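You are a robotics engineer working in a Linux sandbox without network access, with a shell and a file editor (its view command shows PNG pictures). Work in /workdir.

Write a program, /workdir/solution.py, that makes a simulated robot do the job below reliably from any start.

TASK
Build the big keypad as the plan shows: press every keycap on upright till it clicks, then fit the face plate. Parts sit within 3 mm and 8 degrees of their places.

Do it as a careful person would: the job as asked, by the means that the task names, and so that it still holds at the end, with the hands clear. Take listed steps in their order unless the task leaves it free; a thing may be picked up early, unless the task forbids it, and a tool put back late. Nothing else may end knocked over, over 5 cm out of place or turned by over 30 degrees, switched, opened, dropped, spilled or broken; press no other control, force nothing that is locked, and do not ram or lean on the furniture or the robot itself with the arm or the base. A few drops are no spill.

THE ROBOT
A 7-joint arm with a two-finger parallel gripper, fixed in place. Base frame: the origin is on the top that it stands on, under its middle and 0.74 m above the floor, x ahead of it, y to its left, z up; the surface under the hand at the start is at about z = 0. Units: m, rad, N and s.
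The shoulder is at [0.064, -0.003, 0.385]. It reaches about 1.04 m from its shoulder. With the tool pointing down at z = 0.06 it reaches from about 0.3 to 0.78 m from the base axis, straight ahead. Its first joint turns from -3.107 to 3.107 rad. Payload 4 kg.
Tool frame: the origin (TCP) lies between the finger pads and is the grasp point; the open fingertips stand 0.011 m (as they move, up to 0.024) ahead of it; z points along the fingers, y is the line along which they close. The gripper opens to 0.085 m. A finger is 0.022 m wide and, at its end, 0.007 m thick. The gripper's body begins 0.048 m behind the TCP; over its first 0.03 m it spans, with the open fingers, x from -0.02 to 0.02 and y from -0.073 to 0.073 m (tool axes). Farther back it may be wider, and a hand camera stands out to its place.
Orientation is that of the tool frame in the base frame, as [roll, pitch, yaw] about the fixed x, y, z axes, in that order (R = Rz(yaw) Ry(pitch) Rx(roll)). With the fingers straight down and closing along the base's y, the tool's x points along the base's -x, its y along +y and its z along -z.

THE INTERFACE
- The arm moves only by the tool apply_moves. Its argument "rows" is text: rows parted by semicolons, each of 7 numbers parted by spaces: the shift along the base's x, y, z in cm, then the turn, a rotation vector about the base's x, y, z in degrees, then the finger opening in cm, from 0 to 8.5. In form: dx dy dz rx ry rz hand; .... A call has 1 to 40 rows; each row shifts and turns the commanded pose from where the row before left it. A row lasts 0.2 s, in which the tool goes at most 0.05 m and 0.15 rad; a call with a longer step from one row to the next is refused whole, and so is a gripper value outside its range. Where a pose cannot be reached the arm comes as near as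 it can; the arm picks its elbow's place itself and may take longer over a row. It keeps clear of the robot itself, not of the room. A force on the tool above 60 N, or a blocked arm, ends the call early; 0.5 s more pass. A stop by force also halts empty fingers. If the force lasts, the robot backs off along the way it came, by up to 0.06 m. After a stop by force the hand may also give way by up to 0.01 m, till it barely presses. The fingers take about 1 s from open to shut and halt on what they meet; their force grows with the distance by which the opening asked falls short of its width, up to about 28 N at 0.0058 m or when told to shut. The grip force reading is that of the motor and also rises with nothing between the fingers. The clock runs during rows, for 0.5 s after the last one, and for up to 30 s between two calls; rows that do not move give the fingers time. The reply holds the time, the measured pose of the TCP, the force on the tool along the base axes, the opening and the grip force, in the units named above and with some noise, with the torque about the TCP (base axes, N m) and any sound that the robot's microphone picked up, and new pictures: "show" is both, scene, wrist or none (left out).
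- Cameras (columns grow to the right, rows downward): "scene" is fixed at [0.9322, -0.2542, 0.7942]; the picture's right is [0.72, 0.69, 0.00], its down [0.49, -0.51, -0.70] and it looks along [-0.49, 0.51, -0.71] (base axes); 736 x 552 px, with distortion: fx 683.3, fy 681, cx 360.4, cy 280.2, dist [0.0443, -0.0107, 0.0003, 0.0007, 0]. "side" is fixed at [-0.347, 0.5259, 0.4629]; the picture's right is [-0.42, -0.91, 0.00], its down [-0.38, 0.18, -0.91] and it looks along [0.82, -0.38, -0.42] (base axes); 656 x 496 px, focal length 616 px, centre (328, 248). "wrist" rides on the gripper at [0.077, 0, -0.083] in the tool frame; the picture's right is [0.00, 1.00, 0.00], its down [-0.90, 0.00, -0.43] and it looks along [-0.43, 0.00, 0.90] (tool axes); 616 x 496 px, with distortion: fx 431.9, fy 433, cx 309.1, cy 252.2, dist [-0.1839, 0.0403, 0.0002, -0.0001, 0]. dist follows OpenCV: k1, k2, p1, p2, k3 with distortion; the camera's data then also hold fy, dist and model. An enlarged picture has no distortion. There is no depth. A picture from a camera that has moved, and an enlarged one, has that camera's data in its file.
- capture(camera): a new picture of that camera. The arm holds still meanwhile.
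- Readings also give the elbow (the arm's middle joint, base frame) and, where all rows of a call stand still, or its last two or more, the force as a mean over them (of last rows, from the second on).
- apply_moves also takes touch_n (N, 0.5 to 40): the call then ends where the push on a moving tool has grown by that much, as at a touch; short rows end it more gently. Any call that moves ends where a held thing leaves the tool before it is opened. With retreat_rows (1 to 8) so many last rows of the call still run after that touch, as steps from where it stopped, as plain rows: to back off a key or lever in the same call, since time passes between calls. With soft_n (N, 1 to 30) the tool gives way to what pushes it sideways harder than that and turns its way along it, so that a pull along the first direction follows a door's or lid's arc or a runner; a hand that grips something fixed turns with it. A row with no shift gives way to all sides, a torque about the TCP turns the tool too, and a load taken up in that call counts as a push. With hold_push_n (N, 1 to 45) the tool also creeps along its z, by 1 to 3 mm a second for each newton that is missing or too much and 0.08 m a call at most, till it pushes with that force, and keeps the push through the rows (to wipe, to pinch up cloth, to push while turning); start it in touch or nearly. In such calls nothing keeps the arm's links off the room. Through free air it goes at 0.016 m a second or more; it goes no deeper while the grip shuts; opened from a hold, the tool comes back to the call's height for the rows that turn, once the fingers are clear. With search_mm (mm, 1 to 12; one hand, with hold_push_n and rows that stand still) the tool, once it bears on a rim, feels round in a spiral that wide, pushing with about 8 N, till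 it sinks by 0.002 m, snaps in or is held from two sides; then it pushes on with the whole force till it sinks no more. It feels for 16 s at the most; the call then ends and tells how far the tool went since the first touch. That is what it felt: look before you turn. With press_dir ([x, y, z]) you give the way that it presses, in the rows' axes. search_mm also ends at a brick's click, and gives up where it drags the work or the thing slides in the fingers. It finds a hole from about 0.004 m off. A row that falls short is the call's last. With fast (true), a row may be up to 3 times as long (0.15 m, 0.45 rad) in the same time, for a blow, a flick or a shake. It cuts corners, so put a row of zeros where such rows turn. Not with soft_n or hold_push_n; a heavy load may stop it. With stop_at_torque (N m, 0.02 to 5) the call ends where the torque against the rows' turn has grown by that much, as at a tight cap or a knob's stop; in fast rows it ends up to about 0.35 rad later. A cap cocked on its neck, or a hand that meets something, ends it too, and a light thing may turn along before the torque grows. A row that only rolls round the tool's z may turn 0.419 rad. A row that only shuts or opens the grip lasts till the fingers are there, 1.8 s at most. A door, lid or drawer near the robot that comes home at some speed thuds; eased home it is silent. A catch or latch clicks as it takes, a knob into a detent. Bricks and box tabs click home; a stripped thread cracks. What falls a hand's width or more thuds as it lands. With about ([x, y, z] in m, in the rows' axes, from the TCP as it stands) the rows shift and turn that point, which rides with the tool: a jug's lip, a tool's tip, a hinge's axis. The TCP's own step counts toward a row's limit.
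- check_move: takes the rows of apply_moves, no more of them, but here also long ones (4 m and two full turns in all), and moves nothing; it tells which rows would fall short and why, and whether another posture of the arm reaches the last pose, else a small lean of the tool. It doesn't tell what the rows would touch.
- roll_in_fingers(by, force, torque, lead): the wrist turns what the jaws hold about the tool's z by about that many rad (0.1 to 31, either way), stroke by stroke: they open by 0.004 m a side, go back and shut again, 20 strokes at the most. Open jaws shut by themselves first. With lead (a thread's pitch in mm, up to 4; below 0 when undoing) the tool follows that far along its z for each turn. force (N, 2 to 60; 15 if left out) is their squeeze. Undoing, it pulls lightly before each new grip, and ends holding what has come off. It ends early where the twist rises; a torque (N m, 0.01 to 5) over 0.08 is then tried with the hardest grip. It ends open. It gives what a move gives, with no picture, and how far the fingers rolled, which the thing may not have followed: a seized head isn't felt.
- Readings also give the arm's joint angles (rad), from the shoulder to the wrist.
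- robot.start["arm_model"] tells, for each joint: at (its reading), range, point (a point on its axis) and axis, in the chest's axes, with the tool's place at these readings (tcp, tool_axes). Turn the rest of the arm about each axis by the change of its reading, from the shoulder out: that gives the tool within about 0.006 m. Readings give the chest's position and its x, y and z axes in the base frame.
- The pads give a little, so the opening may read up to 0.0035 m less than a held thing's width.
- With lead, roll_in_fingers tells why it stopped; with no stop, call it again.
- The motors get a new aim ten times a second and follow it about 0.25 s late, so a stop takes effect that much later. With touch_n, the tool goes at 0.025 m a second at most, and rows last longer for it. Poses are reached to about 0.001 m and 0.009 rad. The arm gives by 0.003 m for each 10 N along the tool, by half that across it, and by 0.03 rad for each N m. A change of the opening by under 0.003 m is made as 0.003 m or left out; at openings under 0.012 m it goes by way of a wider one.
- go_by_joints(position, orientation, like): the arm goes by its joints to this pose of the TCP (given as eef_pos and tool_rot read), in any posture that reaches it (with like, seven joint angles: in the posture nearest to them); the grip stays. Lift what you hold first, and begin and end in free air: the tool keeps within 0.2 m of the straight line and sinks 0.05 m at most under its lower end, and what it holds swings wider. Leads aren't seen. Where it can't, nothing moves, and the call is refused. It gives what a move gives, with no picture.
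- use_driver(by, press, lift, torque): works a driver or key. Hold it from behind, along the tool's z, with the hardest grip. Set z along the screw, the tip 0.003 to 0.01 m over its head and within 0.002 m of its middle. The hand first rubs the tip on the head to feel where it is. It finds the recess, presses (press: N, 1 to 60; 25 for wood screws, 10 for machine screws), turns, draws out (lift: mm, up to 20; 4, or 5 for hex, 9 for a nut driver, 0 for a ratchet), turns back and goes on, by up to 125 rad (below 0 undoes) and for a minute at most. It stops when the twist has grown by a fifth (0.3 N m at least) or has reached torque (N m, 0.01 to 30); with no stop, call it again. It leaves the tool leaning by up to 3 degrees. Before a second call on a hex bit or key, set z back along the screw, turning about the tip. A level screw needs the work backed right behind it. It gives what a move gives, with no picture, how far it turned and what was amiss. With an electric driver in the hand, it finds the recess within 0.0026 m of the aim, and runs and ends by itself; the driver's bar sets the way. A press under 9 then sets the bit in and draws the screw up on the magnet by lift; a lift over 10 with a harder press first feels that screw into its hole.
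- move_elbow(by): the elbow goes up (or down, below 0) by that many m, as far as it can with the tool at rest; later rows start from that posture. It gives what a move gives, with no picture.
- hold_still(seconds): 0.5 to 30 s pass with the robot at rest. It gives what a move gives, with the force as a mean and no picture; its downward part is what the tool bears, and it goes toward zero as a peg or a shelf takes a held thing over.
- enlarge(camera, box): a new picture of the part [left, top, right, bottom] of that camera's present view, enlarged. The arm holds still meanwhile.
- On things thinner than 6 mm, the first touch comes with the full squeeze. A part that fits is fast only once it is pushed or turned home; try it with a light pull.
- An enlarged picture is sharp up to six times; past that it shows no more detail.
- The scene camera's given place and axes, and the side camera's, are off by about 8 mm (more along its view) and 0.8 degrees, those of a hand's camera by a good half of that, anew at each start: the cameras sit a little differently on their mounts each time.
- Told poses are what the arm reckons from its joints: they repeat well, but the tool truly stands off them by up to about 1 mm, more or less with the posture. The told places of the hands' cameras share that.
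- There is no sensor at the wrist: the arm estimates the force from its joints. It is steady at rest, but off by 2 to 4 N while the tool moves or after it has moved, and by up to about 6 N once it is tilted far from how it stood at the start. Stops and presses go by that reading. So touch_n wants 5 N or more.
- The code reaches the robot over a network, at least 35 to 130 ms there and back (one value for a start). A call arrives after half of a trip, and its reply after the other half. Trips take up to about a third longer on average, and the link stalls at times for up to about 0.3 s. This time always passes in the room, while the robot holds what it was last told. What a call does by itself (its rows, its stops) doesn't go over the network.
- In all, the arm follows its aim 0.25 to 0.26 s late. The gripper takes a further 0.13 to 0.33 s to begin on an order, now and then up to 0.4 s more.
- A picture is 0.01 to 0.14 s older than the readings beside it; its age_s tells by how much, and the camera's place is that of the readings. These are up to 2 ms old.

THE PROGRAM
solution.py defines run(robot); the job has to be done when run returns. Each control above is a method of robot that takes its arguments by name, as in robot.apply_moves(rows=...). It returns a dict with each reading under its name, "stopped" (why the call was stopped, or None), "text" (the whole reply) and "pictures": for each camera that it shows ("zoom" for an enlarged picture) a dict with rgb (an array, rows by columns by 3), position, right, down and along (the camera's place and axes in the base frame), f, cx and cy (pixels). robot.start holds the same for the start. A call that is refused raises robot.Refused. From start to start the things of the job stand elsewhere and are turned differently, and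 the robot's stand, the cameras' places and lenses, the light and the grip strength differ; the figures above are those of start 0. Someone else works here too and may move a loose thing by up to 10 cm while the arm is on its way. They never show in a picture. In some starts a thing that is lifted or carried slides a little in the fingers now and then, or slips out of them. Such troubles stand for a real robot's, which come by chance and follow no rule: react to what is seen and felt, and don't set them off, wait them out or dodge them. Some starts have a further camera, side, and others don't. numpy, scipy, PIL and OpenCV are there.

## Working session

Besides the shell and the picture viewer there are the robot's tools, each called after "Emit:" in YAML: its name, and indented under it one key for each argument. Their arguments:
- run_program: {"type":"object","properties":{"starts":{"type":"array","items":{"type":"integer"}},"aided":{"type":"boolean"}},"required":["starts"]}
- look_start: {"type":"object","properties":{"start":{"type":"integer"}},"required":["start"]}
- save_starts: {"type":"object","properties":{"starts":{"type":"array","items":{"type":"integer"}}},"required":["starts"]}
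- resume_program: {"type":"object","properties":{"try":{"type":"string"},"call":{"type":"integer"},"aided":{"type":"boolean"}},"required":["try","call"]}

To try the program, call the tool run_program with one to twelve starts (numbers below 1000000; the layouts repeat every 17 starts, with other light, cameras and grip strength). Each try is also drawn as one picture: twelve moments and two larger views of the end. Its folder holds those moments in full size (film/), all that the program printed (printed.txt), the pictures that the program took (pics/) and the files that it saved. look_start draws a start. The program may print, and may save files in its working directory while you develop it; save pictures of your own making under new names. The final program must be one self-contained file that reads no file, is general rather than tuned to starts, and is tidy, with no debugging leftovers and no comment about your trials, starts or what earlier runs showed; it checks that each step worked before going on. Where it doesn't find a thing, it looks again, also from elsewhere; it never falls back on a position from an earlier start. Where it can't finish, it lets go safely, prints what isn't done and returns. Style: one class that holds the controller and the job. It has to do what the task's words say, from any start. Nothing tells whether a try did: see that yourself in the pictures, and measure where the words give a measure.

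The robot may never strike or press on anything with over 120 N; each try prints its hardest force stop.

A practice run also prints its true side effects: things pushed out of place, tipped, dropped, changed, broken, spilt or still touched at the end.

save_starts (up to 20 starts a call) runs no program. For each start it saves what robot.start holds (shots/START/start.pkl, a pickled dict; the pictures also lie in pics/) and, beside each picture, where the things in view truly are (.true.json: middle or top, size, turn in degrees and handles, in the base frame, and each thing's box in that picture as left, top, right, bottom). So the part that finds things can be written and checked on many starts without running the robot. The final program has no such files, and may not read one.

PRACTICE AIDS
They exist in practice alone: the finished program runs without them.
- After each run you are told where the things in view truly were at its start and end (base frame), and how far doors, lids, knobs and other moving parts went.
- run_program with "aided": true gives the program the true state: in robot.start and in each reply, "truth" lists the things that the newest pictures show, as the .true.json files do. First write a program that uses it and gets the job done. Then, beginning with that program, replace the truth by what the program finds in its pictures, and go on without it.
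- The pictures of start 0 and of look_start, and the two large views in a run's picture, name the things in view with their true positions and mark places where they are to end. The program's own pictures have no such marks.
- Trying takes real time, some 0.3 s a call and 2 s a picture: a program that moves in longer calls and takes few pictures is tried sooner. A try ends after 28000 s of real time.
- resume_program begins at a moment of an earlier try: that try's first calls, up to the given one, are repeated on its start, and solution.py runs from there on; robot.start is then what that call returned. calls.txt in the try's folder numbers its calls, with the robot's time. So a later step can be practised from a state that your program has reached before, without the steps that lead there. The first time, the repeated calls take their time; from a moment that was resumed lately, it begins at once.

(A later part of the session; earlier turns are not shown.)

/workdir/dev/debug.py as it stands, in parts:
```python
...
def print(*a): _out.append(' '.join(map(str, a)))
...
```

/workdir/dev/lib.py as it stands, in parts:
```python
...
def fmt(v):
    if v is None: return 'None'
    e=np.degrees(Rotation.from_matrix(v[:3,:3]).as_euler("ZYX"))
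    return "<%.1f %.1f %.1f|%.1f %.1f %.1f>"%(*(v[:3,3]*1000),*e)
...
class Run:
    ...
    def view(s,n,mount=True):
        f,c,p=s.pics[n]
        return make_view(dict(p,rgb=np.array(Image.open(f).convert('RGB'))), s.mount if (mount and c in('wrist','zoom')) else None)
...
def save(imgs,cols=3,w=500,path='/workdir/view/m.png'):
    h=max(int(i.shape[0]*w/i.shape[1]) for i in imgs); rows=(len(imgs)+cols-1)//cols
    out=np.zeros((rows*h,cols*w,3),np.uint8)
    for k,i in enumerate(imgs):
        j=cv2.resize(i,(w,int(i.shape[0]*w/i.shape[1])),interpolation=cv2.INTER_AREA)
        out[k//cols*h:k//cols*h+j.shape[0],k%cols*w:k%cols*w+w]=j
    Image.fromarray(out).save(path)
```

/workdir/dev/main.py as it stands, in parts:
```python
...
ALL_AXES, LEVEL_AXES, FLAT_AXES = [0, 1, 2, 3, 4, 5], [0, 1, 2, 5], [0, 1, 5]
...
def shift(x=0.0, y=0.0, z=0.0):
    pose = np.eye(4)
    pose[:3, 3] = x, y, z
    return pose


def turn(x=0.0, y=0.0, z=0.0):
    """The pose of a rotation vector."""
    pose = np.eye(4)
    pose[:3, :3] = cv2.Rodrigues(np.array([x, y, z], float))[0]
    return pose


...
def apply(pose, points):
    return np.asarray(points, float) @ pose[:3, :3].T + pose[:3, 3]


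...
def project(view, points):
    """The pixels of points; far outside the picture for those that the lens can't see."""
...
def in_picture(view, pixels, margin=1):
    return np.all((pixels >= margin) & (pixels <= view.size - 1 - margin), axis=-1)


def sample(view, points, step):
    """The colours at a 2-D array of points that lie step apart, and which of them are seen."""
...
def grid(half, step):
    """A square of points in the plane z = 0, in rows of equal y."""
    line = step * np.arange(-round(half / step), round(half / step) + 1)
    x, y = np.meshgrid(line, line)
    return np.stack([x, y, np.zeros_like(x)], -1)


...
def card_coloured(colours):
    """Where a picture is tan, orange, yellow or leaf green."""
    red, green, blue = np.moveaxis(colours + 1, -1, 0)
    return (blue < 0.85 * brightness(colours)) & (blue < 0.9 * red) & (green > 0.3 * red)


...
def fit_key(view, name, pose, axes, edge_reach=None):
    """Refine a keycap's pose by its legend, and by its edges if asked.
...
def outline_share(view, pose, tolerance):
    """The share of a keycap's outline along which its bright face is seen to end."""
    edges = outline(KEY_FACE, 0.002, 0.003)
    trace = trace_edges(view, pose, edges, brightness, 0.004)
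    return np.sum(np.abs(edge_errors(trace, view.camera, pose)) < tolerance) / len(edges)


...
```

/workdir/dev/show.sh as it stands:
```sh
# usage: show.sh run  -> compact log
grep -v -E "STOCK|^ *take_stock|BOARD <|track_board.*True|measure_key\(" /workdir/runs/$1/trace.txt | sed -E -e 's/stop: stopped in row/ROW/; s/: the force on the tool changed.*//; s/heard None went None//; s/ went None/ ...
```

Emit:
run_program:
  starts: [3,4,6,15]

```text
start 3: the program ran to its end; ended at 544 s after 397 calls; force stops 0; side effects: none; picture: runs/011_start3/film.png
truly, at the start (base frame, m): face plate middle [0.719, 0.345, 0.018], turned -1.0 degrees; number keycap middle [0.09, 0.243, 0.012], turned 6.0 degrees; clear keycap middle [0.15, 0.241, 0.012], turned -7.0 degrees; number keycap middle [0.209, 0.238, 0.012], turned 82.0 degrees; number keycap middle [0.269, 0.236, 0.012], turned -14.0 degrees; number keycap middle [0.092, 0.315, 0.012], turned -8.0 degrees; number keycap middle [0.152, 0.313, 0.012], turned -90.0 degrees; confirm keycap middle [0.212, 0.31, 0.012], turned 2.0 degrees; number keycap middle [0.272, 0.308, 0.012], turned 12.0 degrees; number keycap middle [0.628, 0.21, 0.012], turned -8.0 degrees; number keycap middle [0.681, 0.219, 0.012], turned -83.0 degrees; cancel keycap middle [0.759, 0.19, 0.012], turned -148.0 degrees; number keycap middle [0.82, 0.22, 0.012], turned 28.0 degrees; switch board middle [0.45, 0.27, 0.029], turned 0.0 degrees; large keycap tray middle [0.719, 0.311, 0.006], turned -1.0 degrees; keypad plan middle [0.45, 0.57, 0.133], turned 0.0 degrees
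truly, at the end (base frame, m): face plate middle [0.719, 0.345, 0.018], turned 0.0 degrees; number keycap middle [0.386, 0.208, 0.042], turned 0.0 degrees; clear keycap middle [0.513, 0.249, 0.042], turned -2.0 degrees; number keycap middle [0.429, 0.292, 0.042], turned 0.0 degrees; number keycap middle [0.47, 0.208, 0.042], turned 0.0 degrees; number keycap middle [0.092, 0.315, 0.012], turned -8.0 degrees; number keycap middle [0.152, 0.313, 0.012], turned -90.0 degrees; confirm keycap middle [0.512, 0.207, 0.042], turned 0.0 degrees; number keycap middle [0.471, 0.25, 0.042], turned 0.0 degrees; number keycap middle [0.471, 0.292, 0.042], turned 0.0 degrees; number keycap middle [0.428, 0.208, 0.042], turned 0.0 degrees; cancel keycap middle [0.513, 0.291, 0.042], turned 0.0 degrees; number keycap middle [0.429, 0.25, 0.042], turned 0.0 degrees; switch board middle [0.45, 0.27, 0.029], turned 0.0 degrees; small keycap tray middle [0.181, 0.275, 0.006], turned -2.0 degrees; keypad plan middle [0.45, 0.57, 0.133], turned 0.0 degrees
Not done: keycaps 1, 4 are not on, so the face plate is not fitted either. cpu 51 t 544

start 4: the program ran to its end; ended at 457 s after 330 calls; force stops 0; side effects: none; picture: runs/011_start4/film.png
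truly, at the start (base frame, m): face plate middle [0.722, 0.324, 0.018], turned 1.0 degrees; number keycap middle [0.09, 0.239, 0.012], turned 8.0 degrees; clear keycap middle [0.15, 0.239, 0.012], turned -5.0 degrees; number keycap middle [0.21, 0.239, 0.012], turned 84.0 degrees; number keycap middle [0.27, 0.239, 0.012], turned -12.0 degrees; number keycap middle [0.09, 0.311, 0.012], turned -6.0 degrees; number keycap middle [0.15, 0.311, 0.012], turned -88.0 degrees; confirm keycap middle [0.21, 0.311, 0.012], turned 4.0 degrees; number keycap middle [0.27, 0.311, 0.012], turned 14.0 degrees; number keycap middle [0.634, 0.187, 0.012], turned -6.0 degrees; number keycap middle [0.692, 0.174, 0.012], turned -153.0 degrees; cancel keycap middle [0.754, 0.189, 0.012], turned -2.0 degrees; number keycap middle [0.822, 0.171, 0.012], turned -22.0 degrees; switch board middle [0.45, 0.27, 0.029], turned 0.0 degrees; small keycap tray middle [0.18, 0.275, 0.006], turned 0.0 degrees
truly, at the end (base frame, m): face plate middle [0.451, 0.27, 0.052], turned 0.0 degrees; number keycap middle [0.387, 0.208, 0.042], turned 0.0 degrees; clear keycap middle [0.513, 0.25, 0.042], turned 0.0 degrees; number keycap middle [0.429, 0.292, 0.042], turned 0.0 degrees; number keycap middle [0.471, 0.208, 0.042], turned 0.0 degrees; number keycap middle [0.387, 0.25, 0.042], turned 0.0 degrees; number keycap middle [0.387, 0.292, 0.042], turned 0.0 degrees; confirm keycap middle [0.513, 0.208, 0.042], turned 0.0 degrees; number keycap middle [0.471, 0.25, 0.042], turned -1.0 degrees; number keycap middle [0.471, 0.292, 0.042], turned 0.0 degrees; number keycap middle [0.429, 0.208, 0.042], turned 0.0 degrees; cancel keycap middle [0.513, 0.292, 0.042], turned 0.0 degrees; number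 keycap middle [0.429, 0.25, 0.042], turned 0.0 degrees; switch board middle [0.45, 0.27, 0.029], turned 0.0 degrees; small keycap tray middle [0.18, 0.275, 0.006], turned 0.0 degrees; large keycap tray middle [0.723, 0.29, 0.006], turned 1.0 degrees
The keypad is built. cpu 38 t 457

start 6: the program ran to its end; ended at 431 s after 315 calls; force stops 0; side effects: none; picture: runs/011_start6/film.png
truly, at the start (base frame, m): face plate middle [0.72, 0.339, 0.018], turned 0.0 degrees; number keycap middle [0.09, 0.239, 0.012], turned 8.0 degrees; clear keycap middle [0.15, 0.239, 0.012], turned -5.0 degrees; number keycap middle [0.21, 0.239, 0.012], turned 84.0 degrees; number keycap middle [0.27, 0.239, 0.012], turned -12.0 degrees; number keycap middle [0.09, 0.311, 0.012], turned -6.0 degrees; number keycap middle [0.15, 0.311, 0.012], turned -88.0 degrees; confirm keycap middle [0.21, 0.311, 0.012], turned 4.0 degrees; number keycap middle [0.27, 0.311, 0.012], turned 14.0 degrees; number keycap middle [0.63, 0.203, 0.012], turned -7.0 degrees; number keycap middle [0.69, 0.203, 0.012], turned 6.0 degrees; cancel keycap middle [0.75, 0.203, 0.012], turned -3.0 degrees; number keycap middle [0.854, 0.145, 0.008], turned 123.0 degrees; switch board middle [0.45, 0.27, 0.029], turned 0.0 degrees
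truly, at the end (base frame, m): face plate middle [0.45, 0.271, 0.052], turned 0.0 degrees; number keycap middle [0.387, 0.208, 0.042], turned 1.0 degrees; clear keycap middle [0.513, 0.25, 0.042], turned 0.0 degrees; number keycap middle [0.429, 0.292, 0.042], turned 0.0 degrees; number keycap middle [0.471, 0.208, 0.042], turned 0.0 degrees; number keycap middle [0.387, 0.25, 0.042], turned 0.0 degrees; number keycap middle [0.387, 0.292, 0.042], turned 0.0 degrees; confirm keycap middle [0.513, 0.208, 0.042], turned 0.0 degrees; number keycap middle [0.471, 0.25, 0.042], turned 0.0 degrees; number keycap middle [0.471, 0.292, 0.042], turned 0.0 degrees; number keycap middle [0.429, 0.208, 0.042], turned 0.0 degrees; cancel keycap middle [0.513, 0.292, 0.042], turned 0.0 degrees; number keycap middle [0.429, 0.25, 0.042], turned 0.0 degrees; switch board middle [0.45, 0.27, 0.029], turned 0.0 degrees; small keycap tray middle [0.18, 0.275, 0.006], turned 0.0 degrees; keypad plan middle [0.45, 0.57, 0.133], turned 0.0 degrees
The keypad is built. cpu 27 t 431

start 15: the program ran to its end; ended at 484 s after 336 calls; force stops 0; side effects: none; picture: runs/011_start15/film.png
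truly, at the start (base frame, m): face plate middle [0.709, 0.324, 0.018], turned -2.0 degrees; number keycap middle [0.09, 0.239, 0.012], turned 8.0 degrees; clear keycap middle [0.15, 0.239, 0.012], turned -5.0 degrees; number keycap middle [0.21, 0.239, 0.012], turned 84.0 degrees; number keycap middle [0.27, 0.239, 0.012], turned -12.0 degrees; number keycap middle [0.09, 0.311, 0.012], turned -6.0 degrees; number keycap middle [0.15, 0.311, 0.012], turned -88.0 degrees; confirm keycap middle [0.21, 0.311, 0.012], turned 4.0 degrees; number keycap middle [0.27, 0.311, 0.012], turned 14.0 degrees; number keycap middle [0.613, 0.192, 0.012], turned -9.0 degrees; number keycap middle [0.877, 0.261, 0.008], turned -121.0 degrees; cancel keycap middle [0.776, 0.176, 0.012], turned 119.0 degrees; number keycap middle [0.869, 0.156, 0.008], turned -92.0 degrees; keypad plan middle [0.488, 0.563, 0.133], turned 1.0 degrees; switch board middle [0.45, 0.27, 0.029], turned 0.0 degrees; small keycap tray middle [0.18, 0.275, 0.006], turned 0.0 degrees
truly, at the end (base frame, m): face plate middle [0.45, 0.269, 0.052], turned 0.0 degrees; number keycap middle [0.387, 0.208, 0.042], turned 0.0 degrees; clear keycap middle [0.513, 0.249, 0.042], turned 0.0 degrees; number keycap middle [0.429, 0.291, 0.042], turned 0.0 degrees; number keycap middle [0.471, 0.207, 0.042], turned 0.0 degrees; number keycap middle [0.387, 0.25, 0.042], turned 0.0 degrees; number keycap middle [0.387, 0.292, 0.042], turned 0.0 degrees; confirm keycap middle [0.513, 0.207, 0.042], turned 0.0 degrees; number keycap middle [0.471, 0.249, 0.042], turned 0.0 degrees; number keycap middle [0.471, 0.291, 0.042], turned 0.0 degrees; number keycap middle [0.429, 0.207, 0.042], turned 0.0 degrees; cancel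 keycap middle [0.513, 0.291, 0.042], turned 0.0 degrees; number keycap middle [0.429, 0.249, 0.042], turned 0.0 degrees; switch board middle [0.45, 0.269, 0.029], turned 0.0 degrees; small keycap tray middle [0.18, 0.275, 0.006], turned 0.0 degrees; keypad plan middle [0.488, 0.563, 0.133], turned 1.0 degrees
The keypad is built. cpu 25 t 484
```

View /workdir/runs/011_start4/film.png

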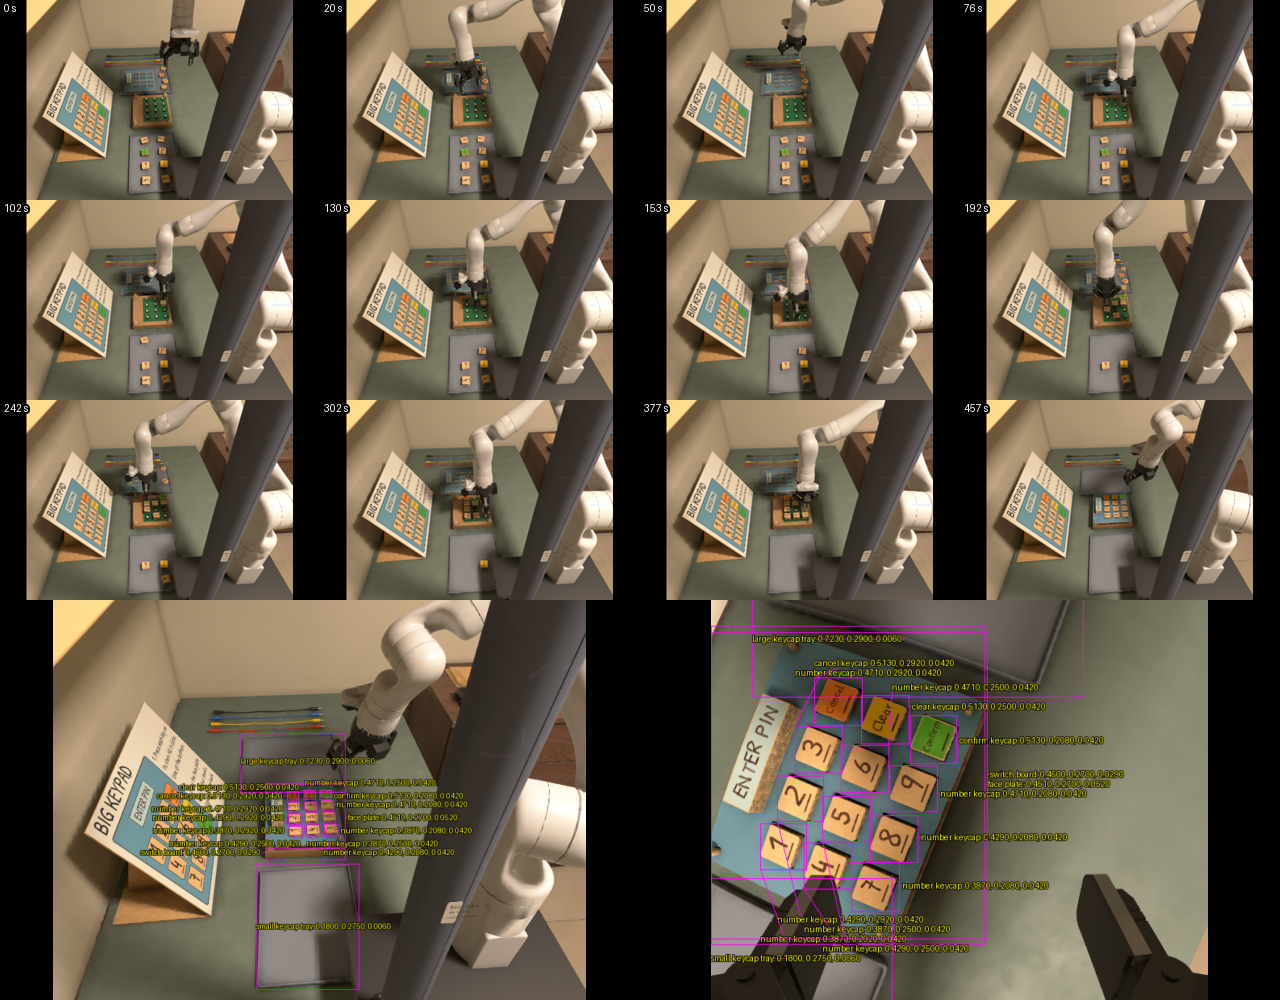

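```bash
cd /workdir/dev; sh show.sh 011_start3 190 | grep -v -E "measure_held_key|slip_onto|press_home|#[0-9]+  \{" | tail -42
```

```text
      #110 move_elbow {'by': -0.07455128234456732} pos [0.4704, 0.2079, 0.0951] F [-0.5, 0.7, -0.7] w 0.0343 
  approach([..126] 0.038) #182-184 t256 -> plan(side 1 lean 0 depth 10.5 cost 0.04)
  grasp(plan(side 1 lean 0 depth 10.5 cost 0.04) <212.5 310.0 20.4|1.4 0.0 0.0> 0.028) #185-189 t263 -> <0.2 -0.5 13.1|90.1 -0.2 179.8>
pick_key(Confirm:0.15<212.5 310.0 20.4|1.4 0.0 0.0>) #182-189 t263 -> <0.2 -0.5 13.1|90.1 -0.2 179.8>
press_on(Confirm:0.15<212.5 310.0 20.4|1.4 0.0 0.0> <0.2 -0.5 13.1|90.1 -0.2 179.8>) #189-204 t281 -> True
  approach([..152] 0.038) #204-206 t286 -> plan(side 1 lean 0 depth 10.5 cost 0.06)
  grasp(plan(side 1 lean 0 depth 10.5 cost 0.06) <272.4 307.8 20.3|11.4 0.0 0.0> 0.028) #207-211 t293 -> <-0.0 -0.1 13.4|89.7 0.1 180.0>
pick_key(6:0.09<272.4 307.8 20.3|11.4 0.0 0.0>) #204-211 t293 -> <-0.0 -0.1 13.4|89.7 0.1 180.0>
press_on(6:0.09<272.4 307.8 20.3|11.4 0.0 0.0> <-0.0 -0.1 13.4|89.7 0.1 180.0>) #211-226 t310 -> True
  approach([..120] 0.038) #226-228 t314 -> plan(side 1 lean 0 depth 10.5 cost 0.07)
  grasp(plan(side 1 lean 0 depth 10.5 cost 0.07) <627.8 209.7 20.6|-8.0 0.0 0.0> 0.028) #229-234 t322 -> <-0.3 -0.6 12.5|89.7 0.1 -179.9>
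pick_key(3:0.09<627.8 209.7 20.6|-8.0 0.0 0.0>) #226-234 t322 -> <-0.3 -0.6 12.5|89.7 0.1 -179.9>
press_on(3:0.09<627.8 209.7 20.6|-8.0 0.0 0.0> <-0.3 -0.6 12.5|89.7 0.1 -179.9>) #234-249 t339 -> True
  approach([..100] 0.038) #249-251 t344 -> plan(side 0 lean 0 depth 10.5 cost 0.08)
  grasp(plan(side 0 lean 0 depth 10.5 cost 0.08) <209.7 238.1 20.3|81.3 0.0 0.0> 0.028) #252-257 t352 -> None
pick_key(2:0.10<209.7 238.1 20.3|81.3 0.0 0.0>) #249-257 t352 -> None
  approach([..100] 0.038) #260-262 t359 -> plan(side 0 lean 0 depth 10.5 cost 0.09)
  grasp(plan(side 0 lean 0 depth 10.5 cost 0.09) <267.2 234.2 20.3|88.0 0.0 0.0> 0.028) #263-267 t366 -> <0.5 -0.8 12.6|0.3 0.0 179.9>
pick_key(2:0.09<267.2 234.2 20.3|88.0 0.0 0.0>) #260-267 t366 -> <0.5 -0.8 12.6|0.3 0.0 179.9>
press_on(2:0.09<267.2 234.2 20.3|88.0 0.0 0.0> <0.5 -0.8 12.6|0.3 0.0 179.9>) #267-282 t384 -> True
  approach([..112] 0.038) #282-284 t388 -> plan(side 1 lean 0 depth 10.5 cost 0.09)
  grasp(plan(side 1 lean 0 depth 10.5 cost 0.09) <681.0 217.9 20.4|-83.2 0.0 0.0> 0.028) #285-289 t396 -> <-0.3 -0.1 13.1|90.2 -0.2 180.0>
pick_key(8:0.09<681.0 217.9 20.4|-83.2 0.0 0.0>) #282-289 t396 -> <-0.3 -0.1 13.1|90.2 -0.2 180.0>
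press_on(8:0.09<681.0 217.9 20.4|-83.2 0.0 0.0> <-0.3 -0.1 13.1|90.2 -0.2 180.0>) #289-303 t413 -> False
  approach([..80] 0.038) #312-314 t433 -> plan(side 1 lean -5 depth 10.5 cost 0.14)
  grasp(plan(side 1 lean -5 depth 10.5 cost 0.14) <89.8 242.5 20.2|5.4 0.0 0.0> 0.028) #315-319 t440 -> <-0.1 -0.2 13.7|89.8 -0.4 -174.7>
pick_key(7:0.09<89.8 242.5 20.2|5.4 0.0 0.0>) #312-319 t440 -> <-0.1 -0.2 13.7|89.8 -0.4 -174.7>
press_on(7:0.09<89.8 242.5 20.2|5.4 0.0 0.0> <-0.1 -0.2 13.7|89.8 -0.4 -174.7>) #319-342 t463 -> True
  approach([..92] 0.038) #342-344 t467 -> plan(side 1 lean -5 depth 10.5 cost 0.14)
  grasp(plan(side 1 lean -5 depth 10.5 cost 0.14) <149.7 240.4 20.2|-7.6 0.0 0.0> 0.028) #345-349 t475 -> <0.2 -0.1 14.8|89.7 -0.3 -175.1>
pick_key(Clear:0.18<149.7 240.4 20.2|-7.6 0.0 0.0>) #342-349 t475 -> <0.2 -0.1 14.8|89.7 -0.3 -175.1>
press_on(Clear:0.18<149.7 240.4 20.2|-7.6 0.0 0.0> <0.2 -0.1 14.8|89.7 -0.3 -175.1>) #349-364 t492 -> True
  approach([..72] 0.038) #364-366 t496 -> plan(side 2 lean 5 depth 10.5 cost 0.23)
  grasp(plan(side 2 lean 5 depth 10.5 cost 0.23) <758.6 189.0 20.3|-148.4 0.0 0.0> 0.028) #367-373 t506 -> <-0.8 -0.7 15.0|-179.7 4.6 -179.9>
pick_key(Cancel:0.16<758.6 189.0 20.3|-148.4 0.0 0.0>) #364-373 t506 -> <-0.8 -0.7 15.0|-179.7 4.6 -179.9>
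press_on(Cancel:0.16<758.6 189.0 20.3|-148.4 0.0 0.0> <-0.8 -0.7 15.0|-179.7 4.6 -179.9>) #373-381 t517 -> True
  approach([..28] 0.038) #381-383 t524 -> plan(side 0 lean 15 depth 10.5 cost 0.36)
  grasp(plan(side 0 lean 15 depth 10.5 cost 0.36) <820.1 219.3 20.4|27.2 0.0 0.0> 0.028) #384-388 t532 -> <-1.3 0.4 15.7|0.3 -15.2 -179.7>
pick_key(5:0.10<820.1 219.3 20.4|27.2 0.0 0.0>) #381-388 t532 -> <-1.3 0.4 15.7|0.3 -15.2 -179.7>
      #391 move_elbow {'by': -0.051041502683276896} pos [0.4256, 0.2505, 0.0995] F [-3.2, -0.1, -0.7] w 0.0279 
press_on(5:0.10<820.1 219.3 20.4|27.2 0.0 0.0> <-1.3 0.4 15.7|0.3 -15.2 -179.7>) #388-397 t544 -> True
Not done: keycaps 1, 4 are not on, so the face plate is not fitted either.
```

```bash
cd /workdir/dev; grep -E "pick_key|approach|STOCK|take_up" /workdir/runs/011_start3/trace.txt | head -48 | cut -c1-200; sh show.sh 011_start3 200 | grep -A16 "pick_key(8" | cut -c1-200
```

```text
take_up_stance() #1-4 t9 -> None
  STOCK Clear(149,241,21) Confirm(212,310,21) 2(209,238,20) 6(272,307,18) 9(268,236,21) 7(89,244,21) plate None
  STOCK Clear(149,241,21) Confirm(212,310,21) Cancel(757,190,20) 2(209,238,20) 6(272,307,18) 9(268,236,21) 3(627,211,21) 5(819,220,19) 7(89,244,21) 8(680,219,19) plate <719.0 345.2 11.3|-0.9 0.2 -0.0>
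  STOCK Clear(149,241,21) Confirm(212,310,21) Cancel(757,190,20) 5(820,221,20) 2(209,238,20) 6(272,307,18) 9(268,236,21) 3(627,211,21) 7(89,244,21) 8(680,219,19) plate <719.0 345.2 11.3|-0.9 0.2 -0.0>
  STOCK Clear(149,241,21) Confirm(212,310,21) Cancel(757,190,20) 5(820,221,20) 2(209,238,20) 6(272,307,18) 9(268,236,21) 3(627,211,21) 7(89,244,21) 8(680,219,19) plate <719.0 345.2 11.3|-0.9 0.2 -0.0>
  STOCK Clear(149,241,21) Cancel(759,189,20) Confirm(212,310,21) 5(820,221,20) 2(209,238,20) 6(272,307,18) 9(268,236,21) 3(627,211,21) 7(89,244,21) 8(680,219,19) plate <719.0 345.2 11.3|-0.9 0.2 -0.0>
  STOCK Clear(149,241,21) Cancel(759,189,20) Confirm(212,310,21) 2(210,239,20) 5(820,221,20) 6(272,307,18) 9(268,236,21) 3(627,211,21) 7(89,244,21) 8(680,219,19) plate <719.0 345.2 11.3|-0.9 0.2 -0.0>
  STOCK Clear(149,241,21) Cancel(759,189,20) Confirm(212,310,21) 2(210,239,20) 5(820,221,20) 6(272,307,18) 9(268,236,21) 3(627,211,21) 7(89,244,21) 8(680,219,19) plate <719.0 345.2 11.3|-0.9 0.2 -0.0>
  STOCK Clear(149,241,21) Cancel(759,189,20) Confirm(212,310,21) 2(210,239,20) 5(820,221,20) 6(272,307,18) 9(268,236,21) 3(627,211,21) 7(89,244,21) 8(680,219,19) plate <719.0 345.2 11.3|-0.9 0.2 -0.0>
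  STOCK Clear(149,241,21) Cancel(759,189,20) Confirm(212,310,21) 2(210,239,20) 5(820,221,20) 6(272,307,18) 9(268,236,21) 3(627,211,21) 7(89,244,21) 8(680,219,19) plate <719.0 345.2 11.3|-0.9 0.2 -0.0>
  STOCK Clear(149,241,21) Cancel(759,189,20) Confirm(212,310,21) 2(210,239,20) 5(820,221,20) 3(626,209,19) 6(272,307,18) 9(268,236,21) 7(89,244,21) 8(679,217,19) plate <719.0 345.2 11.3|-0.9 0.2 -0.0>
  STOCK Clear(149,241,21) Cancel(759,189,20) Confirm(212,310,21) 2(210,239,20) 5(820,221,20) 3(626,209,19) 6(272,307,18) 9(268,236,21) 7(89,244,21) 8(679,217,19) plate <719.0 345.2 11.3|-0.9 0.2 -0.0>
  STOCK Clear(149,241,21) Cancel(759,189,20) Confirm(212,310,21) 2(209,237,20) 5(820,221,20) 3(626,209,19) 6(272,307,18) 9(268,236,21) 7(89,244,21) 8(679,217,19) plate <719.0 345.2 11.3|-0.9 0.2 -0.0>
  STOCK Clear(149,241,21) Cancel(758,190,20) Confirm(212,310,21) 5(819,220,20) 2(209,237,20) 3(626,209,19) 6(272,307,18) 9(268,236,21) 7(89,244,21) 8(679,217,19) plate <719.0 345.2 11.3|-0.9 0.2 -0.0>
  STOCK Clear(149,241,21) Cancel(758,190,20) Confirm(212,310,21) 5(819,220,20) 2(209,237,20) 3(626,209,19) 6(272,307,18) 9(268,236,21) 7(89,244,21) 8(679,217,19) plate <719.0 345.2 11.3|-0.9 0.2 -0.0>
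  STOCK Clear(149,241,21) Cancel(758,190,20) Confirm(212,310,21) 5(819,220,20) 2(209,237,20) 3(627,208,19) 6(272,307,18) 9(268,236,21) 7(89,244,21) 8(679,217,19) plate <719.0 345.2 11.3|-0.9 0.2 -0.0>
  STOCK Clear(149,241,21) Cancel(758,190,20) Confirm(212,310,21) 5(819,220,20) 2(209,237,20) 3(627,208,19) 6(272,307,18) 9(268,236,21) 7(89,244,21) 8(679,217,19) plate <719.0 345.2 11.3|-0.9 0.2 -0.0>
  STOCK Clear(149,241,21) Cancel(758,190,20) Confirm(212,310,21) 2(210,238,20) 5(819,220,20) 3(627,208,19) 6(272,307,18) 9(268,236,21) 7(89,244,21) 8(679,217,19) plate <719.0 345.2 11.3|-0.9 0.2 -0.0>
  STOCK Clear(149,241,21) Cancel(758,190,20) Confirm(212,310,21) 2(210,238,20) 5(819,220,20) 3(627,208,19) 6(272,307,18) 9(268,236,21) 7(88,242,21) 8(679,217,19) plate <719.0 345.2 11.3|-0.9 0.2 -0.0>
  STOCK Clear(149,241,21) Cancel(758,190,20) Confirm(212,310,21) 2(210,238,20) 5(819,220,20) 3(627,208,19) 6(272,307,18) 9(268,236,21) 7(88,242,21) 8(679,217,19) plate <719.0 345.2 11.3|-0.9 0.2 -0.0>
  STOCK Clear(149,241,21) Cancel(758,190,20) Confirm(212,310,21) 2(210,238,20) 5(819,220,20) 3(627,208,19) 6(272,307,18) 9(268,236,21) 7(88,242,21) 8(679,217,19) plate <719.0 345.2 11.3|-0.9 0.2 -0.0>
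  STOCK Clear(149,241,21) Cancel(758,190,20) Confirm(212,310,21) 2(210,238,20) 5(819,220,20) 3(627,208,19) 6(272,307,18) 9(268,236,21) 7(88,242,21) 8(679,217,19) plate <719.0 345.2 11.3|-0.9 0.2 -0.0>
  STOCK Clear(149,241,21) Cancel(758,190,20) Confirm(212,310,21) 2(210,238,20) 5(819,220,20) 3(627,208,19) 6(272,307,18) 9(268,236,21) 7(88,242,21) 8(679,217,19) plate <719.0 345.2 11.3|-0.9 0.2 -0.0>
  approach([..120] 0.038) #91-93 t133 -> plan(side 1 lean 0 depth 10.5 cost 0.04)
pick_key(9:0.09<269.6 235.7 20.3|-14.7 0.0 0.0>) #91-99 t142 -> <-0.6 -0.3 13.7|90.2 0.2 -179.6>
  STOCK Clear(149,241,21) Cancel(758,190,20) Confirm(212,310,21) 2(210,238,20) 5(819,220,20) 3(627,208,19) 6(272,307,18) 7(88,242,21) 8(679,217,19) plate <719.0 345.2 11.3|-0.9 0.2 -0.0>
  STOCK Clear(149,241,21) Cancel(758,190,20) Confirm(212,310,21) 2(210,238,20) 5(819,220,20) 3(627,208,19) 6(272,307,18) 7(88,242,21) 8(679,217,19) plate <719.0 345.2 11.3|-0.9 0.2 -0.0>
  STOCK Clear(149,241,21) Cancel(758,190,20) Confirm(212,310,21) 2(210,238,20) 5(819,220,20) 3(627,208,19) 6(272,307,18) 8(680,218,19) 7(88,242,21) plate <719.0 345.2 11.3|-0.9 0.2 -0.0>
  STOCK Clear(149,241,21) Cancel(758,190,20) Confirm(212,310,21) 2(210,238,20) 5(819,220,20) 3(627,208,19) 6(272,307,18) 8(680,218,19) 7(88,242,21) plate <719.0 345.2 11.3|-0.9 0.2 -0.0>
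  STOCK Clear(149,241,21) Cancel(758,190,20) Confirm(212,310,21) 2(210,238,20) 5(819,220,20) 3(627,208,19) 6(272,307,18) 8(680,218,19) 7(88,242,21) plate <719.0 345.2 11.3|-0.9 0.2 -0.0>
  STOCK Clear(149,241,21) Cancel(758,190,20) Confirm(212,310,21) 2(210,238,20) 5(819,220,20) 3(627,208,19) 6(272,307,18) 8(680,218,19) 7(88,242,21) plate <719.0 345.2 11.3|-0.9 0.2 -0.0>
  STOCK Clear(149,241,21) Cancel(758,190,20) Confirm(212,310,21) 2(210,238,20) 5(819,220,20) 3(627,208,19) 6(272,307,18) 8(680,218,19) 7(88,242,21) plate <719.0 345.2 11.3|-0.9 0.2 -0.0>
  STOCK Clear(149,241,21) Cancel(758,190,20) Confirm(212,310,21) 2(210,238,20) 5(819,220,20) 3(627,208,19) 6(272,307,18) 8(680,218,19) 7(88,242,21) plate <719.0 345.2 11.3|-0.9 0.2 -0.0>
  STOCK Clear(149,241,21) Cancel(758,190,20) Confirm(212,310,21) 2(210,238,20) 5(819,220,20) 3(627,208,19) 6(272,307,18) 8(680,218,19) 7(89,244,21) plate <719.0 345.2 11.3|-0.9 0.2 -0.0>
  STOCK Clear(149,241,21) Cancel(758,191,21) Confirm(212,310,21) 2(210,238,20) 5(819,220,20) 3(627,208,19) 6(272,307,18) 8(680,218,19) 7(89,244,21) plate <719.0 345.2 11.3|-0.9 0.2 -0.0>
  STOCK Clear(149,241,21) Cancel(758,191,21) Confirm(212,310,21) 2(210,238,20) 5(819,220,20) 3(627,208,19) 6(272,307,18) 8(680,218,19) 7(89,244,21) plate <719.0 345.2 11.3|-0.9 0.2 -0.0>
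  STOCK Clear(149,241,21) Cancel(758,191,21) Confirm(212,310,21) 2(210,238,20) 5(819,220,20) 3(627,208,19) 6(272,307,18) 8(680,218,19) 7(89,244,21) plate <719.0 345.2 11.3|-0.9 0.2 -0.0>
  STOCK Clear(149,241,21) Cancel(758,191,21) Confirm(212,310,21) 2(210,238,20) 5(819,220,20) 3(627,208,19) 6(272,307,18) 8(680,218,19) 7(89,244,21) plate <719.0 345.2 11.3|-0.9 0.2 -0.0>
  STOCK Clear(149,241,21) Cancel(758,191,21) Confirm(212,310,21) 2(210,238,20) 5(819,220,20) 3(627,208,19) 6(272,307,18) 8(680,218,19) 7(89,244,21) plate <719.0 345.2 11.3|-0.9 0.2 -0.0>
  STOCK Clear(149,241,21) Cancel(758,191,21) Confirm(212,310,21) 2(210,238,20) 5(819,220,20) 3(627,208,19) 6(272,307,18) 8(680,218,19) 7(89,244,21) plate <719.0 345.2 11.3|-0.9 0.2 -0.0>
  STOCK Clear(149,241,21) Cancel(758,191,21) Confirm(212,310,21) 2(210,238,20) 5(819,220,20) 3(627,208,19) 6(272,307,18) 8(680,218,19) 7(89,244,21) plate <719.0 345.2 11.3|-0.9 0.2 -0.0>
  STOCK Clear(149,241,21) Cancel(758,191,21) Confirm(212,310,21) 2(210,238,20) 5(819,220,20) 3(627,208,19) 6(272,307,18) 8(680,218,19) 7(89,244,21) plate <719.0 345.2 11.3|-0.9 0.2 -0.0>
  STOCK Clear(149,241,21) Cancel(758,191,21) Confirm(212,310,21) 2(210,238,20) 5(819,220,20) 3(627,208,19) 6(272,307,18) 8(680,218,19) 7(89,244,21) plate <719.0 345.2 11.3|-0.9 0.2 -0.0>
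  STOCK Clear(149,241,21) Cancel(758,191,21) Confirm(212,310,21) 2(210,238,20) 5(819,220,20) 3(627,208,19) 6(272,307,18) 8(680,218,19) 7(89,244,21) plate <719.0 345.2 11.3|-0.9 0.2 -0.0>
  STOCK Clear(149,241,21) Cancel(758,191,21) Confirm(212,310,21) 2(210,238,20) 5(819,220,20) 3(627,208,19) 6(272,307,18) 8(680,218,19) 7(89,244,21) plate <719.0 345.2 11.3|-0.9 0.2 -0.0>
  STOCK Clear(149,241,21) Cancel(758,191,21) Confirm(212,310,21) 2(210,238,20) 5(819,220,20) 3(627,208,19) 6(272,307,18) 8(680,218,19) 7(89,244,21) plate <719.0 345.2 11.3|-0.9 0.2 -0.0>
  STOCK Clear(149,241,21) Cancel(758,191,21) Confirm(212,310,21) 2(210,238,20) 5(819,220,20) 3(627,208,19) 6(272,307,18) 8(680,218,19) 7(89,244,21) plate <719.0 345.2 11.3|-0.9 0.2 -0.0>
  STOCK Clear(149,241,21) Cancel(758,191,21) Confirm(212,310,21) 2(210,238,20) 5(819,220,20) 3(627,208,19) 6(272,307,18) 8(680,218,19) 7(89,244,21) plate <719.0 345.2 11.3|-0.9 0.2 -0.0>
pick_key(8:0.09<681.0 217.9 20.4|-83.2 0.0 0.0>) #282-289 t396 -> <-0.3 -0.1 13.1|90.2 -0.2 180.0>
  measure_held_key(8:0.09<681.0 217.9 20.4|-83.2 0.0 0.0> <-0.3 -0.1 13.1|90.2 -0.2 180.0>) #292-293 t400 -> <-0.6 0.3 12.9|90.2 -0.2 180.0>
      #295  {'touch_n': 11} pos [0.4284, 0.2085, 0.0653] F [-1.7, 0.4, -0.6] w 0.0279  ROW 9
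    measure_held_key(8:0.09<681.0 217.9 20.4|-83.2 0.0 0.0> <-0.6 0.3 12.9|90.2 -0.2 180.0>) #295-296 t404 -> <-0.6 -0.0 13.2|90.2 -0.2 179.9>
  slip_onto_stem(8:0.09<681.0 217.9 20.4|-83.2 0.0 0.0> <-0.6 0.3 12.9|90.2 -0.2 180.0>) #293-296 t404 -> True
      #302  {'touch_n': 6} pos [0.4285, 0.207, 0.0811] F [-3.3, 0.4, -1.9] w 0.0  ROW 6
  press_home(8) #298-303 t413 -> False
press_on(8:0.09<681.0 217.9 20.4|-83.2 0.0 0.0> <-0.3 -0.1 13.1|90.2 -0.2 180.0>) #289-303 t413 -> False
      #310  {'touch_n': 6} pos [0.4282, 0.2075, 0.0747] F [-2.6, -0.2, 0.3] w 0.0  ROW 8
      #311  {'hold_push_n': 28} pos [0.4284, 0.2072, 0.0734] F [-8.7, -3.5, 29.1] w 0.0 heard snap
press_home(8) #306-312 t428 -> True
  approach([..80] 0.038) #312-314 t433 -> plan(side 1 lean -5 depth 10.5 cost 0.14)
  grasp(plan(side 1 lean -5 depth 10.5 cost 0.14) <89.8 242.5 20.2|5.4 0.0 0.0> 0.028) #315-319 t440 -> <-0.1 -0.2 13.7|89.8 -0.4 -174.7>
pick_key(7:0.09<89.8 242.5 20.2|5.4 0.0 0.0>) #312-319 t440 -> <-0.1 -0.2 13.7|89.8 -0.4 -174.7>
  measure_held_key(7:0.09<89.8 242.5 20.2|5.4 0.0 0.0> <-0.1 -0.2 13.7|89.8 -0.4 -174.7>) #322-323 t443 -> <0.2 -0.0 13.6|90.6 -0.4 -174.8>
      #325  {'touch_n': 11} pos [0.3868, 0.2068, 0.0719] F [-1.9, 0.3, 2.0] w 0.0279  ROW 6
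    measure_held_key(7:0.09<89.8 242.5 20.2|5.4 0.0 0.0> <0.2 -0.0 13.6|90.6 -0.4 -174.8>) #325-326 t447 -> <0.1 0.5 13.7|90.7 -0.4 -174.8>
```

```bash
cd /workdir/dev; cat > t24.py <<'E'
from lib import *
R=Run('011_start3'); ns=sorted(R.pics); print(ns[:10])
P={'4':shift(0.092,0.315,0.020)@turn(z=np.radians(-8)),'1':shift(0.152,0.313,0.020)@turn(z=np.radians(-90)),'6':shift(0.272,0.308,0.020)@turn(z=np.radians(12))}
ims=[];k=0
for n in ns[6:40]:
    if R.pics[n][1]!='wrist': continue
    v=R.view(n)
    if not in_picture(v,project(v,P['4'][:3,3]),20): continue
    k+=1
    if k>3: break
    ims.append(v.blurred[0].astype(np.uint8))
    for name,p in P.items():
        pose,s=fit_key(v,name,p,LEVEL_AXES)
        col=sample(v,apply(p,grid(0.01,0.00125)),0.00125)[0]
        print(n,name,'score %.3f'%s,'outline %.2f %.2f'%(outline_share(v,pose,0.002),outline_share(v,pose,0.001)),'card %.2f'%card_coloured(col).mean(),np.median(col.reshape(-1,3),0),fmt(pose))
save(ims,3,616)
E
python3 t24.py
```

```text
[1, 8, 11, 14, 17, 20, 23, 26, 30, 33]
26 4 score 0.101 outline 1.00 1.00 card 0.37 [230.03033 233.59908 202.88525] <91.6 315.1 19.2|-8.4 0.0 0.0>
26 1 score 0.084 outline 1.00 1.00 card 0.33 [232.25134 235.44975 203.06165] <151.4 312.3 18.2|-90.6 0.0 0.0>
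26 6 score 0.093 outline 1.00 0.96 card 1.00 [234.82053 198.19565 138.56848] <272.1 306.6 17.9|11.6 0.0 0.0>
43 4 score 0.095 outline 0.88 0.75 card 0.37 [250.70482 253.15012 220.88739] <91.9 316.3 18.1|-8.7 0.0 0.0>
43 1 score 0.083 outline 0.80 0.79 card 0.30 [252.39658 254.24515 221.11475] <151.5 313.8 17.3|-90.3 0.0 0.0>
43 6 score 0.086 outline 0.84 0.82 card 0.37 [254.74995 254.4123  218.10837] <272.3 308.3 16.7|11.7 0.0 0.0>
46 4 score 0.092 outline 1.00 1.00 card 0.32 [247.06615 250.89322 217.94075] <91.7 314.4 20.6|-8.5 0.0 0.0>
46 1 score 0.087 outline 1.00 0.96 card 0.30 [249.26082 252.49185 217.99277] <151.8 311.2 18.5|-90.5 0.0 0.0>
46 6 score 0.078 outline 1.00 1.00 card 0.72 [252.72104 252.38924 210.59277] <273.0 305.2 16.8|12.0 0.0 0.0>
```

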